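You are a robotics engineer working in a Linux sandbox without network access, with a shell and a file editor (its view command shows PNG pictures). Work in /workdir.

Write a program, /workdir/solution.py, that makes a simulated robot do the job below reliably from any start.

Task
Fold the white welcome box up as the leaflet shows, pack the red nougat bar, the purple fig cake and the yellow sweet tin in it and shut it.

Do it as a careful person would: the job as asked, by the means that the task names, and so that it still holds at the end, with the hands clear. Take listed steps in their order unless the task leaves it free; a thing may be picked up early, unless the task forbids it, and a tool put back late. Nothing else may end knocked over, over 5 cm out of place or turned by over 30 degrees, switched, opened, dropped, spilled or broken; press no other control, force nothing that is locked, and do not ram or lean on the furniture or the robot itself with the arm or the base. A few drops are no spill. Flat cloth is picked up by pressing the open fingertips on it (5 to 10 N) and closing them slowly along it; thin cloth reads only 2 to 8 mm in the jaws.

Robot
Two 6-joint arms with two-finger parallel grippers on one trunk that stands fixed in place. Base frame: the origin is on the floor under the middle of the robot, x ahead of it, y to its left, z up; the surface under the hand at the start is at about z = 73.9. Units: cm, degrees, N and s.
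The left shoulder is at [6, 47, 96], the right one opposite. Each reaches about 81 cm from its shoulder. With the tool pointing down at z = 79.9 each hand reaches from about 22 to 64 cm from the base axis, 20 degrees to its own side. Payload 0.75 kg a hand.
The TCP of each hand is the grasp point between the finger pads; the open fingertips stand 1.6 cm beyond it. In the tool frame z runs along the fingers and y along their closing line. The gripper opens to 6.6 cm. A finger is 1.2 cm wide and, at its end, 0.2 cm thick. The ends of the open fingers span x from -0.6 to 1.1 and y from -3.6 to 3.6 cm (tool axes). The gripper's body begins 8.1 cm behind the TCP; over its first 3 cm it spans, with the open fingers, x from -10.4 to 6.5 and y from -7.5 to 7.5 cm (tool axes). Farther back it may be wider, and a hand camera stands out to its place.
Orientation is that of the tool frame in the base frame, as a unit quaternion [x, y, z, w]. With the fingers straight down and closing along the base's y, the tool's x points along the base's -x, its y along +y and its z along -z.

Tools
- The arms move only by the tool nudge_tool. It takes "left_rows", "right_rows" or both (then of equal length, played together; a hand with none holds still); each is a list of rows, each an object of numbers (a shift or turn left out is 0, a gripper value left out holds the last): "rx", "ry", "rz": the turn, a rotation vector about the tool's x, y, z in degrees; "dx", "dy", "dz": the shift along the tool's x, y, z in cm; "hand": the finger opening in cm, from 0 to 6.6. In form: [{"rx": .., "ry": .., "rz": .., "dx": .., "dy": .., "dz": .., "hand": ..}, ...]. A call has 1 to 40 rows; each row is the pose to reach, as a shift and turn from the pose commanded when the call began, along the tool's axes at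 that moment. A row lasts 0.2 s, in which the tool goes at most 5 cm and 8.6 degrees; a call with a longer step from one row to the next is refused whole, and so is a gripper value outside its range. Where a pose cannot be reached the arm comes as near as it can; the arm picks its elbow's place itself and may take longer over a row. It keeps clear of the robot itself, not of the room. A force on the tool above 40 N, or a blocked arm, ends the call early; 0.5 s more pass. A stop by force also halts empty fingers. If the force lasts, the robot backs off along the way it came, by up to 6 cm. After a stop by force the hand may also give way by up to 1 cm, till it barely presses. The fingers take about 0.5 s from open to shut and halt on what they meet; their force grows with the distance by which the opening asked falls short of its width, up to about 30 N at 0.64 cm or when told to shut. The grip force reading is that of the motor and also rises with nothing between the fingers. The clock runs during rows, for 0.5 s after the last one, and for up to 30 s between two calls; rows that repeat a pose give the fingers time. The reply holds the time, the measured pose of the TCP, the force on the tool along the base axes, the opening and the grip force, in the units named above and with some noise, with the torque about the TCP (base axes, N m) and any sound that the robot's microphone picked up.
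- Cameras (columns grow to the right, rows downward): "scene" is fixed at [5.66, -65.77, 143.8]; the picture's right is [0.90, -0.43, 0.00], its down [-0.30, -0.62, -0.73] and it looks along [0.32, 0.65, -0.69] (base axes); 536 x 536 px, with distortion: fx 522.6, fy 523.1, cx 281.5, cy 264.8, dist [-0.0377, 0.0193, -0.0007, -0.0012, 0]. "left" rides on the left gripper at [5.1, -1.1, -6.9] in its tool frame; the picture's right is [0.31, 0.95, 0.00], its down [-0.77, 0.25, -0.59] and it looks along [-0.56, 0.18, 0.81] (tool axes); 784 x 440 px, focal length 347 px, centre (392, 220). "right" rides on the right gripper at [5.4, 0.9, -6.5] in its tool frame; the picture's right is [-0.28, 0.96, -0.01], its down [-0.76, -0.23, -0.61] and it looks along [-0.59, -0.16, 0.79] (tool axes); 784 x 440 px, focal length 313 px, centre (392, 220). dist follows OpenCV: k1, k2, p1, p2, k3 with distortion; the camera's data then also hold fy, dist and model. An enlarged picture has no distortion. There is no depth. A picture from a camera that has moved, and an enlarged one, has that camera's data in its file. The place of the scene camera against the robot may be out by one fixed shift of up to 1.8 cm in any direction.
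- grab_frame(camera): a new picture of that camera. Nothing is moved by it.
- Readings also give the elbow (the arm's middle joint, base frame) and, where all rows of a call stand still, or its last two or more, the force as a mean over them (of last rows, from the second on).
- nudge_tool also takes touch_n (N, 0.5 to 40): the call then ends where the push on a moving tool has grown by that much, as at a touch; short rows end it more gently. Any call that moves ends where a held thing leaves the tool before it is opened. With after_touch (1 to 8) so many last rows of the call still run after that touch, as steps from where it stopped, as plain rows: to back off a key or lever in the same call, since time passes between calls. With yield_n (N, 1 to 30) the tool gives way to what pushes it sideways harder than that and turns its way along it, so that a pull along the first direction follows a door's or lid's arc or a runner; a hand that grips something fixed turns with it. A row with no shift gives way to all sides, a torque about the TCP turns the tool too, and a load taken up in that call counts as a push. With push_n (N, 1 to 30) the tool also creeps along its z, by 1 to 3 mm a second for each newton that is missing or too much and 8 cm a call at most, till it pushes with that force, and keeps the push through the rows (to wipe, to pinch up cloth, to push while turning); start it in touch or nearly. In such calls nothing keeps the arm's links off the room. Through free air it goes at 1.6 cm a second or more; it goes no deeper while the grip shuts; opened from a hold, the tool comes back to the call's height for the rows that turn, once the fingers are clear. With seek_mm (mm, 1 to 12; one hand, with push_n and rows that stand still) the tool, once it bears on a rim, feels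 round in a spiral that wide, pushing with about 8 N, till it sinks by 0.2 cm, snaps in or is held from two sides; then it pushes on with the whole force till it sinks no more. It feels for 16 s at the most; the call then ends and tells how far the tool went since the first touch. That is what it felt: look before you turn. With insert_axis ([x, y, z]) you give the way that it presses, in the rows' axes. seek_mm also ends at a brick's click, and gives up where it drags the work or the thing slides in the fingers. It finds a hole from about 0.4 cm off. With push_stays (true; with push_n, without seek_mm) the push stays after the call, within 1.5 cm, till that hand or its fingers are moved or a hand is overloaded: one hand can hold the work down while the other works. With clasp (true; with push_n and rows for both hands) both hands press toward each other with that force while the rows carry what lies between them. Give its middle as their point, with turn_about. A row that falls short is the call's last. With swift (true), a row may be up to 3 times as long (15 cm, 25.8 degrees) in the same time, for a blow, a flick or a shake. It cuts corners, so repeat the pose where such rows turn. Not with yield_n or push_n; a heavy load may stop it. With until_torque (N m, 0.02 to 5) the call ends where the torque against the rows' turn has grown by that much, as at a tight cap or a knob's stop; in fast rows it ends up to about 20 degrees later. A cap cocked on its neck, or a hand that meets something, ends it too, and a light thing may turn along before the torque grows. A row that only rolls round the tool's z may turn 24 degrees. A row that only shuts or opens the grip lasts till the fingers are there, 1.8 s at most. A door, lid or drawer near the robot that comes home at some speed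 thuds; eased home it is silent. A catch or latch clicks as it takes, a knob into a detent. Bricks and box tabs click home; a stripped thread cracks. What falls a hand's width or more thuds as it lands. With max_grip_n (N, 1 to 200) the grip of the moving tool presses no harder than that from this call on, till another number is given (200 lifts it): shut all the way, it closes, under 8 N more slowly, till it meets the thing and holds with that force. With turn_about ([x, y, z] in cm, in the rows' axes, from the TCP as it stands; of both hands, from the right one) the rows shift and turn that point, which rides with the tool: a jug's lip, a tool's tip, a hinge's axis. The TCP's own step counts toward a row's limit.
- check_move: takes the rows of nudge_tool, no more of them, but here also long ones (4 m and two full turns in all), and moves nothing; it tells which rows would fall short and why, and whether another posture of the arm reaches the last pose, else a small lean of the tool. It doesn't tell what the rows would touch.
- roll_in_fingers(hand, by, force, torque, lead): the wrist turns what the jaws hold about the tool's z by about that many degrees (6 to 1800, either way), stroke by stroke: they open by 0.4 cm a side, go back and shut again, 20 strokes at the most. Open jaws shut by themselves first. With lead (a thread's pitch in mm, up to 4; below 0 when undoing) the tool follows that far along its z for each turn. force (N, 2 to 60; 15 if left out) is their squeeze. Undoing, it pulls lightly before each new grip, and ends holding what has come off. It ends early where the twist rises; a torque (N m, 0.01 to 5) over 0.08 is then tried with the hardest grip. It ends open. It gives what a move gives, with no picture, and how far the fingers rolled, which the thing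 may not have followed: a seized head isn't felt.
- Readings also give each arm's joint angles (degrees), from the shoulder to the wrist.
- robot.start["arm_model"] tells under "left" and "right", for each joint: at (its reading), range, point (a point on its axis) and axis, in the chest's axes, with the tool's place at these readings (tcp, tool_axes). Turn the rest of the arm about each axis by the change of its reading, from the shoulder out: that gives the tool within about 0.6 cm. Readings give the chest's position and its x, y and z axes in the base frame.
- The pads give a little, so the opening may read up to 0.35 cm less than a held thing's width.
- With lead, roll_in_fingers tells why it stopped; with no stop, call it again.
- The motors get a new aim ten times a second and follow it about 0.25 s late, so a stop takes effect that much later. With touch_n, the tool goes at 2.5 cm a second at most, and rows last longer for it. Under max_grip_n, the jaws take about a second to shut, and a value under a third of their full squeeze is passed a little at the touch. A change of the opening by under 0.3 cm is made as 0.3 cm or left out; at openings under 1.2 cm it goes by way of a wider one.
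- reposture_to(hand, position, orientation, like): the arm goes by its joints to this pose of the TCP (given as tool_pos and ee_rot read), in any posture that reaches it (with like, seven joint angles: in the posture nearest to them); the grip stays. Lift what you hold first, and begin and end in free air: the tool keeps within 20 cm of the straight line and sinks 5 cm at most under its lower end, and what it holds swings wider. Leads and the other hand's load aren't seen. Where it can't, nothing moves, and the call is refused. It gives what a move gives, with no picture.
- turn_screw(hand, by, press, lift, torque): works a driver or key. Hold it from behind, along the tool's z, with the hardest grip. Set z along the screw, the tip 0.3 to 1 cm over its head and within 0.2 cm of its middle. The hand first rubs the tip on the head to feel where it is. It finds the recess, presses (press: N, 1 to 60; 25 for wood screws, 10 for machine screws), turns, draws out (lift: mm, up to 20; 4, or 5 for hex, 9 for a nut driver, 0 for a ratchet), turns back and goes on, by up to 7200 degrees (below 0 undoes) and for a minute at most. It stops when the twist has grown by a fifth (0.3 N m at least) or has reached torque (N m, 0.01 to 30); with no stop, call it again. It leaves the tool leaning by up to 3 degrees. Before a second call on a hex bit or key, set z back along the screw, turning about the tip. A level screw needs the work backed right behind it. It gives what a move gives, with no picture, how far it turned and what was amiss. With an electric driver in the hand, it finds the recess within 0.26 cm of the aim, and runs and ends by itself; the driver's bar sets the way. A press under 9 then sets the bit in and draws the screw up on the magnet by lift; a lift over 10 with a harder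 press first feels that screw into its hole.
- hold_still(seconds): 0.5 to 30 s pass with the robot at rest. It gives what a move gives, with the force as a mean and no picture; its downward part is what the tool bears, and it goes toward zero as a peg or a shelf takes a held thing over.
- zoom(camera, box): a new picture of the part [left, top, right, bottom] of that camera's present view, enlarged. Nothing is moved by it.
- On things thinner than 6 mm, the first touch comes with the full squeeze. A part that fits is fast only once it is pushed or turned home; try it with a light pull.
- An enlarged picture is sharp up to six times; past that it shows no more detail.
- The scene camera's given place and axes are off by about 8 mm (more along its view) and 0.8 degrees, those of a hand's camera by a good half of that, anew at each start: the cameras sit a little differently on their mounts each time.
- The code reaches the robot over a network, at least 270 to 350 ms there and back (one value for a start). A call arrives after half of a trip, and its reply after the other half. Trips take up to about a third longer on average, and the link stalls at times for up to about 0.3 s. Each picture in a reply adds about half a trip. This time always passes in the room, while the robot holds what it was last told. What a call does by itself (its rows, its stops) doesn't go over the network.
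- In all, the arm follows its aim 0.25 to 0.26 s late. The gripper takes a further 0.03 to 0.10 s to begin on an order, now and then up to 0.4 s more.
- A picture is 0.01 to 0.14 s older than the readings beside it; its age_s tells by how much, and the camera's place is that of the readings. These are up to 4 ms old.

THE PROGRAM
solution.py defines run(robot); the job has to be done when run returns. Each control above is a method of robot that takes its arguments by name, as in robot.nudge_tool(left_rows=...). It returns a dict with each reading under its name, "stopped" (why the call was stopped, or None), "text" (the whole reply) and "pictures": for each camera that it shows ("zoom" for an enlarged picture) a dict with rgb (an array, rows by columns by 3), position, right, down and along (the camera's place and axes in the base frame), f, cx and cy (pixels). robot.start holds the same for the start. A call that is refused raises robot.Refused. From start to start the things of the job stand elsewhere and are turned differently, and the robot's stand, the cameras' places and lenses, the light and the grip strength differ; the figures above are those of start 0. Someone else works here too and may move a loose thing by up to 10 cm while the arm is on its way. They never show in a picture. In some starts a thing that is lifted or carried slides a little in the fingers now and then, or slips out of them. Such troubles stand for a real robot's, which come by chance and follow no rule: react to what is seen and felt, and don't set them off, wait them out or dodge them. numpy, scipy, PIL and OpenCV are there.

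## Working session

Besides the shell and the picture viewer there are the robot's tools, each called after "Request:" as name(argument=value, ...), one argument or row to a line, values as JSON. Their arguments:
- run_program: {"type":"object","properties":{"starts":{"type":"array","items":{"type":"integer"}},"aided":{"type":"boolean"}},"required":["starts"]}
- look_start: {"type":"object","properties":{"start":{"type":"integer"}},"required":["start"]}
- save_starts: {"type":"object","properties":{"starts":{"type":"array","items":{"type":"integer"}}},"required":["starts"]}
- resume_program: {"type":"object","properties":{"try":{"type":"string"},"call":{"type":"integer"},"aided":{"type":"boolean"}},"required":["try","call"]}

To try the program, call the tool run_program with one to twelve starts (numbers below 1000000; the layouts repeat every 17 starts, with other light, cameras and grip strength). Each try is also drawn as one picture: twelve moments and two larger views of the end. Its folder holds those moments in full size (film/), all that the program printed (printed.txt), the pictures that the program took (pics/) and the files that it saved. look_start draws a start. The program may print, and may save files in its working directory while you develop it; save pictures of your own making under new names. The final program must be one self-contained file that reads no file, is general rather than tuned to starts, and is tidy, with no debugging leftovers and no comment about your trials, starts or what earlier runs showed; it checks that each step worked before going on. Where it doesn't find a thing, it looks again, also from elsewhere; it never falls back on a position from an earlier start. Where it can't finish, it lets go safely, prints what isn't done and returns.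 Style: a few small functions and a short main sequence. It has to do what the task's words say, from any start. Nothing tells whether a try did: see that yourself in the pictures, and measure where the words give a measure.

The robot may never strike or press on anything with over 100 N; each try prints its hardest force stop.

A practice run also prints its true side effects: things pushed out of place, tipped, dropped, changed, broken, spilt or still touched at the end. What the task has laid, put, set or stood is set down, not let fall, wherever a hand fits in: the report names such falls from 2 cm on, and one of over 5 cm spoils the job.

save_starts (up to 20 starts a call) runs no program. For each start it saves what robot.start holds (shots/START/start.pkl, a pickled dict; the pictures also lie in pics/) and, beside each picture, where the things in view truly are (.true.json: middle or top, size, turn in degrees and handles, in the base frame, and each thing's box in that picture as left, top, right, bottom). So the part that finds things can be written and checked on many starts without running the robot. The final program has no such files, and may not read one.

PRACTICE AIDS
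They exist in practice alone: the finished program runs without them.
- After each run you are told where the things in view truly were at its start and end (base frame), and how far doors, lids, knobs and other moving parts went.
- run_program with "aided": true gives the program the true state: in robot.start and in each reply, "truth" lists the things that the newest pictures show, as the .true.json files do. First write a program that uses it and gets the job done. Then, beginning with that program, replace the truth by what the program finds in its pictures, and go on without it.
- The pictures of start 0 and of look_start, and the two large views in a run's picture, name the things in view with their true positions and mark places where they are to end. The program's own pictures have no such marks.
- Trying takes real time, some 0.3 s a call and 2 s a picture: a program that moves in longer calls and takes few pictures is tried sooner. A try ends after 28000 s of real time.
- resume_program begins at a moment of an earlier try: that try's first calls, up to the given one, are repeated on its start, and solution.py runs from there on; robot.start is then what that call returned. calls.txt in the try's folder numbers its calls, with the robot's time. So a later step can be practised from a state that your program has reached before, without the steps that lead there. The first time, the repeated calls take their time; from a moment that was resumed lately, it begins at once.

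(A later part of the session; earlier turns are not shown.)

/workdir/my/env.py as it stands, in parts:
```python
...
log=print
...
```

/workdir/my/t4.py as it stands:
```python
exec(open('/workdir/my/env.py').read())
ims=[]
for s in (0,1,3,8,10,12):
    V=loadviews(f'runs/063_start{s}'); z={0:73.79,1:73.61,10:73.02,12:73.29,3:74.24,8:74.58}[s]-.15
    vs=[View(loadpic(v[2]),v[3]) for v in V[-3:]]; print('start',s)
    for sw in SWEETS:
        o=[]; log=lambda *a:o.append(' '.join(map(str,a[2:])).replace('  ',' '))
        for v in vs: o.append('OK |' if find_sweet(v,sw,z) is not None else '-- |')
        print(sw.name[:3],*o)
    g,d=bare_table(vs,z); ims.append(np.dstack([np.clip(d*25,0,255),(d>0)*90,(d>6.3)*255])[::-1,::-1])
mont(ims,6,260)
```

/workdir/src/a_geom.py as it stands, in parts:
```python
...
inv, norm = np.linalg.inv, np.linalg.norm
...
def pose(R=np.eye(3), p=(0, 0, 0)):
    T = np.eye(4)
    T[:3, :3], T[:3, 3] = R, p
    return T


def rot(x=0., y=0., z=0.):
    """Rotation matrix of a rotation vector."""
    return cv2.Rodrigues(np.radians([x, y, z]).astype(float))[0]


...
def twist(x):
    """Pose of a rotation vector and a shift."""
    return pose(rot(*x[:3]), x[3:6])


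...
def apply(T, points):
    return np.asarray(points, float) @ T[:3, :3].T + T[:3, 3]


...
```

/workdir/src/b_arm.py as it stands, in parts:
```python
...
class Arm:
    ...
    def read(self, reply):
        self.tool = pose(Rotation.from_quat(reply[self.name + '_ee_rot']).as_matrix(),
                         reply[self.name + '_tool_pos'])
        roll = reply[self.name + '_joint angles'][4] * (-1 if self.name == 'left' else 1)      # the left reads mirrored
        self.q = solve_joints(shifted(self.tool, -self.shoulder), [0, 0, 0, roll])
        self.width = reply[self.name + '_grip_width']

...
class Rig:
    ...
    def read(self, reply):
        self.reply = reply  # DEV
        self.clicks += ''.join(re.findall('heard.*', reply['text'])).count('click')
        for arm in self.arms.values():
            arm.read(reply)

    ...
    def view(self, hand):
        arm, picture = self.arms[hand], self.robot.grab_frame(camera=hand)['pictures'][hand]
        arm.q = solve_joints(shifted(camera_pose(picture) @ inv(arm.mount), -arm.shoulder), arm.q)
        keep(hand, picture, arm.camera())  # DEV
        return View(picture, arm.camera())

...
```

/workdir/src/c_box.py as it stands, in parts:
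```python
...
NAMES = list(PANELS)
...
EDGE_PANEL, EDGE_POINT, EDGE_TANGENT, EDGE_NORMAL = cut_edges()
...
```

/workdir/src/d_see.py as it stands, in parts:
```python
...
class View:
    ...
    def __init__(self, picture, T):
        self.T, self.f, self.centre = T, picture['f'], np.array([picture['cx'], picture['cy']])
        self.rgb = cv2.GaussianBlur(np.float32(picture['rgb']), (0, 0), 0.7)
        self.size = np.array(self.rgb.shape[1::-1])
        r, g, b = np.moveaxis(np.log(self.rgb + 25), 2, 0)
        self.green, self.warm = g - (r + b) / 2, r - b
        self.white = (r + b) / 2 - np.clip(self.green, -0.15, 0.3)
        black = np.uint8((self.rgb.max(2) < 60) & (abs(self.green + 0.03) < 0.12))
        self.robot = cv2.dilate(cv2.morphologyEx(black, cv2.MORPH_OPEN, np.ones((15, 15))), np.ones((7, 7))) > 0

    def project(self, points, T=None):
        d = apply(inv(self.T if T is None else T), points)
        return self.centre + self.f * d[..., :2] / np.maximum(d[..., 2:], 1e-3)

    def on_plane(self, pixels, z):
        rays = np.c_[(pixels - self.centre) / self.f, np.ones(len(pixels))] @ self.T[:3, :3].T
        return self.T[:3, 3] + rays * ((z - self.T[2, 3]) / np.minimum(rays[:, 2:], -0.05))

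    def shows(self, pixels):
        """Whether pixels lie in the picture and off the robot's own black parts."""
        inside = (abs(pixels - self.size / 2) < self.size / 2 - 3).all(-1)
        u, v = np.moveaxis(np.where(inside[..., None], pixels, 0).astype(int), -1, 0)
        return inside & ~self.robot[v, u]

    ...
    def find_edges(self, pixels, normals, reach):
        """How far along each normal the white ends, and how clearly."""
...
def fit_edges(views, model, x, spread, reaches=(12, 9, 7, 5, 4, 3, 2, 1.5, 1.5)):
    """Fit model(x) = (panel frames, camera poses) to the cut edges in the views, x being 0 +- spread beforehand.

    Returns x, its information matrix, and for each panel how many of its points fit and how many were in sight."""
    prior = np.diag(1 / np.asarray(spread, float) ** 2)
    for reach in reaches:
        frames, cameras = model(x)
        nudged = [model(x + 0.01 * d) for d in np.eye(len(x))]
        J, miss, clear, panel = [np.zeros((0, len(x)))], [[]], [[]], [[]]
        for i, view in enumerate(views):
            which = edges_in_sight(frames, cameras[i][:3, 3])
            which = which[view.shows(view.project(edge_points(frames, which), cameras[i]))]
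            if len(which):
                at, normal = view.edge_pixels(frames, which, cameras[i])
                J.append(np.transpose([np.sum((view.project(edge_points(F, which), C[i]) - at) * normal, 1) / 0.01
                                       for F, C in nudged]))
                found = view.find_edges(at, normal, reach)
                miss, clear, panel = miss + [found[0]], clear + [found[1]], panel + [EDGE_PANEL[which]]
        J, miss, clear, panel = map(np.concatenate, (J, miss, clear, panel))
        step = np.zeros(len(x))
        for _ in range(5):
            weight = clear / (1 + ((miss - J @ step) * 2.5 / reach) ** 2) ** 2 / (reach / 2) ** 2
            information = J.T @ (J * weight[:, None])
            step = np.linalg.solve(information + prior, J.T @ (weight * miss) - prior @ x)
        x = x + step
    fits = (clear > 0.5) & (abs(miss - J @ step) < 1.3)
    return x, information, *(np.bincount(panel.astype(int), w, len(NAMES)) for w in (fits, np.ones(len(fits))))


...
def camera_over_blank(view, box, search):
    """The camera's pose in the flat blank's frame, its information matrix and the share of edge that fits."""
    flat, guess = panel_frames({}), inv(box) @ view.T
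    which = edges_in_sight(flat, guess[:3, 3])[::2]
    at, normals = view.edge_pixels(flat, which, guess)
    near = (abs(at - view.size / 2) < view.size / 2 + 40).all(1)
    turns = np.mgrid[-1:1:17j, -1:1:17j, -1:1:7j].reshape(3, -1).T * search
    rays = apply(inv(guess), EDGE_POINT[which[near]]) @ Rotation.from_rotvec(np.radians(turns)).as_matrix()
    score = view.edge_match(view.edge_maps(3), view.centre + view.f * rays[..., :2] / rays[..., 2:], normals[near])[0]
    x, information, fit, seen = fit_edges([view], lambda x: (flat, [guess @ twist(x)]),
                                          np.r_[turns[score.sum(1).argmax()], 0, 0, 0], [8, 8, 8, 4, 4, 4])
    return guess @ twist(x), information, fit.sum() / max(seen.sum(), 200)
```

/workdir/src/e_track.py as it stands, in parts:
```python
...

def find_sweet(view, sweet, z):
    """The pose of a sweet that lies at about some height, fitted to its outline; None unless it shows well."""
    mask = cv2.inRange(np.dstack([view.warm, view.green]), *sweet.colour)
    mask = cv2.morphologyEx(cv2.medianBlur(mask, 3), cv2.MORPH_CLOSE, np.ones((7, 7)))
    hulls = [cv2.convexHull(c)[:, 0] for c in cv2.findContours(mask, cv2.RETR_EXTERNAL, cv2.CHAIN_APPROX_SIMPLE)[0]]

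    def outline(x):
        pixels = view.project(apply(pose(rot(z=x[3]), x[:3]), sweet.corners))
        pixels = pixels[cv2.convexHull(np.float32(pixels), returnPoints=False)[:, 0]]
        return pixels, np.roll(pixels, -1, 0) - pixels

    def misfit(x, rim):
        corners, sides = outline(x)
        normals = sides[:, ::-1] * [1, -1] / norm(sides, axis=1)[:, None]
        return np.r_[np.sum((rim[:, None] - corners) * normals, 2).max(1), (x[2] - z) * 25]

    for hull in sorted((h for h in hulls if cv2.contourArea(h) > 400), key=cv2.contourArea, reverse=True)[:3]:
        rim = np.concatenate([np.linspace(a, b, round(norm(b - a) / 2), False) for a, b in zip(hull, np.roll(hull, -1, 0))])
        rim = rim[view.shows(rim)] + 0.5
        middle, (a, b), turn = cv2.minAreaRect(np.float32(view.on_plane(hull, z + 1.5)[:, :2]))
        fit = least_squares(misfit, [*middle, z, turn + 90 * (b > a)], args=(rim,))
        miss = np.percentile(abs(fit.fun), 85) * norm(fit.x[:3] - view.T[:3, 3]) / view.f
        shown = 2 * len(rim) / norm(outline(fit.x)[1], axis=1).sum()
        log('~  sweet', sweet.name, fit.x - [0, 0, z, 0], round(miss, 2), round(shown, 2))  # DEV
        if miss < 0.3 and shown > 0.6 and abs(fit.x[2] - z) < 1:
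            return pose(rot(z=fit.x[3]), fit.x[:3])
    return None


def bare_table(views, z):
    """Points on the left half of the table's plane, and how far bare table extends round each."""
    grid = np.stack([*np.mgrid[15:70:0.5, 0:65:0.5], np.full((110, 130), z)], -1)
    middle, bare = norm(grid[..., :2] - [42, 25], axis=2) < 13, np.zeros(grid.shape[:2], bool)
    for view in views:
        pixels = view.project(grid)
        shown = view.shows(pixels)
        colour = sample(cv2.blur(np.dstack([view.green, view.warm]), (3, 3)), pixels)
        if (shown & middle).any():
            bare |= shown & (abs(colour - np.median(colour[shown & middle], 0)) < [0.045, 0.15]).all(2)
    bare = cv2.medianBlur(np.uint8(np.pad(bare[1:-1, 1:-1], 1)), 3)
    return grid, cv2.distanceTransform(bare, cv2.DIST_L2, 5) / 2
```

View /workdir/my/m.png

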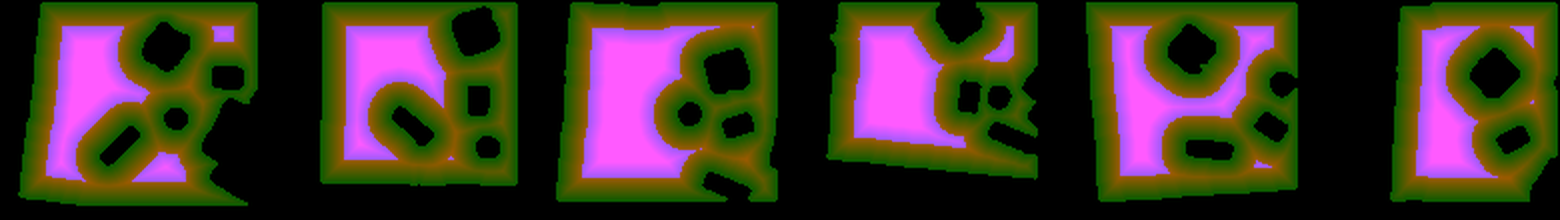

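```bash
cd /workdir && python3 - <<'E'
p='src/e_track.py'; s=open(p).read()
a=s.index('def find_sweet'); b=s.index('def bare_table')
s=s[:a]+'''def hulls_in(mask):
    """The convex hulls of the larger blobs in a mask, largest first."""
    mask = cv2.morphologyEx(cv2.medianBlur(np.uint8(mask), 3), cv2.MORPH_CLOSE, np.ones((7, 7)))
    hulls = [cv2.convexHull(c)[:, 0] for c in cv2.findContours(mask, cv2.RETR_EXTERNAL, cv2.CHAIN_APPROX_SIMPLE)[0]]
    return sorted((h for h in hulls if cv2.contourArea(h) > 300), key=cv2.contourArea, reverse=True)


def coloured_blobs(view, bounds):
    """Outlines of what has some colour, each drawn where it gives way to the colour around it."""
    seeds = cv2.inRange(view.tint, *bounds) > 0
    for hull in hulls_in(seeds)[:3]:
        away = cv2.distanceTransform(cv2.fillConvexPoly(np.ones(seeds.shape, np.uint8), hull, 0), cv2.DIST_L2, 3)
        own, ground = (np.median(view.tint[k], 0) for k in (seeds & (away == 0), (abs(away - 12) < 3) & ~view.robot))
        yield from hulls_in((away < 9) & ((view.tint - ground) @ (own - ground) > 0.3 * norm(own - ground) ** 2))[:1]


def find_sweet(view, sweet, z):
    """The pose of a sweet that lies at about some height, fitted to its outline; None unless it shows well."""
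    def outline(x):
        pixels = view.project(apply(pose(rot(z=x[3]), x[:3]), sweet.corners))
        pixels = pixels[cv2.convexHull(np.float32(pixels), returnPoints=False)[:, 0]]
        return pixels, np.roll(pixels, -1, 0) - pixels

    def misfit(x, rim):
        corners, sides = outline(x)
        normals = sides[:, ::-1] * [1, -1] / norm(sides, axis=1)[:, None]
        return np.r_[np.sum((rim[:, None] - corners) * normals, 2).max(1), (x[2] - z) * 25]

    for hull in coloured_blobs(view, sweet.colour):
        rim = np.concatenate([np.linspace(a, b, round(norm(b - a) / 2), False) for a, b in zip(hull, np.roll(hull, -1, 0))])
        rim = rim[view.shows(rim)] + 0.5
        middle, (a, b), turn = cv2.minAreaRect(np.float32(view.on_plane(hull, z + 1.5)[:, :2]))
        fit = least_squares(misfit, [*middle, z, turn + 90 * (b > a)], loss='soft_l1', args=(rim,))
        miss = np.percentile(abs(fit.fun), 85) * norm(fit.x[:3] - view.T[:3, 3]) / view.f
        shown = 2 * len(rim) / norm(outline(fit.x)[1], axis=1).sum()
        log('~  sweet', sweet.name, fit.x - [0, 0, z, 0], round(miss, 2), round(shown, 2))  # DEV
        if miss < 0.35 and shown > 0.6 and abs(fit.x[2] - z) < 1:
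            return pose(rot(z=fit.x[3]), fit.x[:3])
    return None


'''+s[b:]
s=s.replace("cv2.blur(np.dstack([view.green, view.warm]), (3, 3))","cv2.blur(view.tint, (3, 3))").replace("[0.045, 0.15]","[0.15, 0.045]")
open(p,'w').write(s)
p='src/d_see.py'; s=open(p).read()
s=s.replace("""        self.green, self.warm = g - (r + b) / 2, r - b
""","""        self.green = g - (r + b) / 2
        self.tint = np.dstack([r - b, self.green])
""")
s=s.replace("Returns x, its information matrix, and for each panel how many of its points fit and how many were in sight.","Returns x, its information matrix and the share of the edges in sight that fit.")
s=s.replace("J, miss, clear, panel = [np.zeros((0, len(x)))], [[]], [[]], [[]]","J, found = [np.zeros((0, len(x)))], [np.zeros((2, 0))]")
s=s.replace("""                found = view.find_edges(at, normal, reach)
                miss, clear, panel = miss + [found[0]], clear + [found[1]], panel + [EDGE_PANEL[which]]
        J, miss, clear, panel = map(np.concatenate, (J, miss, clear, panel))
""","""                found.append(view.find_edges(at, normal, reach))
        J, (miss, clear) = np.vstack(J), np.hstack(found)
""")
s=s.replace("""    fits = (clear > 0.5) & (abs(miss - J @ step) < 1.3)
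    return x, information, *(np.bincount(panel.astype(int), w, len(NAMES)) for w in (fits, np.ones(len(fits))))
""","""    return x, information, np.sum((clear > 0.5) & (abs(miss - J @ step) < 1.3)) / max(len(miss), 200)
""")
s=s.replace("""    x, information, fit, seen = fit_edges([view], lambda x: (flat, [guess @ twist(x)]),
                                          np.r_[""","""    x, information, share = fit_edges([view], lambda x: (flat, [guess @ twist(x)]),
                                      np.r_[""").replace("fit.sum() / max(seen.sum(), 200)","share")
open(p,'w').write(s)
E
python3 my/t4.py | grep -v ^yel | cut -c1-170
```

```text
start 0
red [ 33.61 34.84 -0.43 133.46] 0.07 0.98 OK | [ 37.34 30.91 -0.01 132.35] 1.27 0.37 -- | [ 32.92 34.81  0.08 133.31] 0.1 0.97 OK |
pur [50.16 8.06 -0.27 86.8 ] 0.07 0.96 OK | [50.06 8.21 -0.05 86.76] 0.09 0.99 OK | -- |
start 1
red [ 33.25 26.01  0.  137.9 ] 0.05 0.22 -- | [38.18 26.32 0.02 49.77] 0.08 0.82 OK | [38.33 26.89 -0.02 49.97] 0.06 0.63 OK |
pur [ 44.4  10.34 -0.12 177.16] 0.14 0.96 OK | [ 44.45 10.33 -0.15 175.99] 0.1 0.96 OK | -- |
start 3
red [23.25 13.12 0.31 68.46] 0.1 0.84 OK | -- | [23.02 13.86 -0.06 67.53] 0.28 0.84 OK |
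pur [ 38.27 10.51 -0.12 109.39] 0.08 0.94 OK | [ 38.26 10.38 -0.24 110.15] 0.11 0.87 OK | [ 38.06 10.96 -0.  109.22] 0.07 0.35 -- |
start 8
red [35.37 7.24 0.  67.97] 0.02 0.68 OK | [35.63 7.06 -0.  68.25] 0.18 0.67 OK | [35.34 7.16 -0.71 67.86] 0.09 0.64 OK |
pur [ 45.16 17.48 -0.46 171.64] 0.1 0.98 OK | [ 45.25 17.4  0.01 171.53] 0.05 0.98 OK | -- |
start 10
red [32.18 22.15 0.13 84.84] 0.25 0.77 OK | [32.43 22.29 -0.01 83.97] 0.12 0.41 -- | [32.22 22.58 0.03 84.47] 0.16 0.51 -- |
pur [37.96 7.03 -0.27 56.94] 0.16 0.93 OK | [37.9  6.97 -0.61 56.23] 0.08 0.95 OK | -- |
start 12
red [ 24.61  2.73  0.59 151.26] 0.1 0.85 OK | -- | -- |
pur [ 34.8  11.7  0.01 117.81] 0.12 0.96 OK | [ 34.72 11.65  0.  117.46] 0.04 0.41 -- | [ 34.75 11.31  0.  117.93] 0.08 0.36 -- |
```

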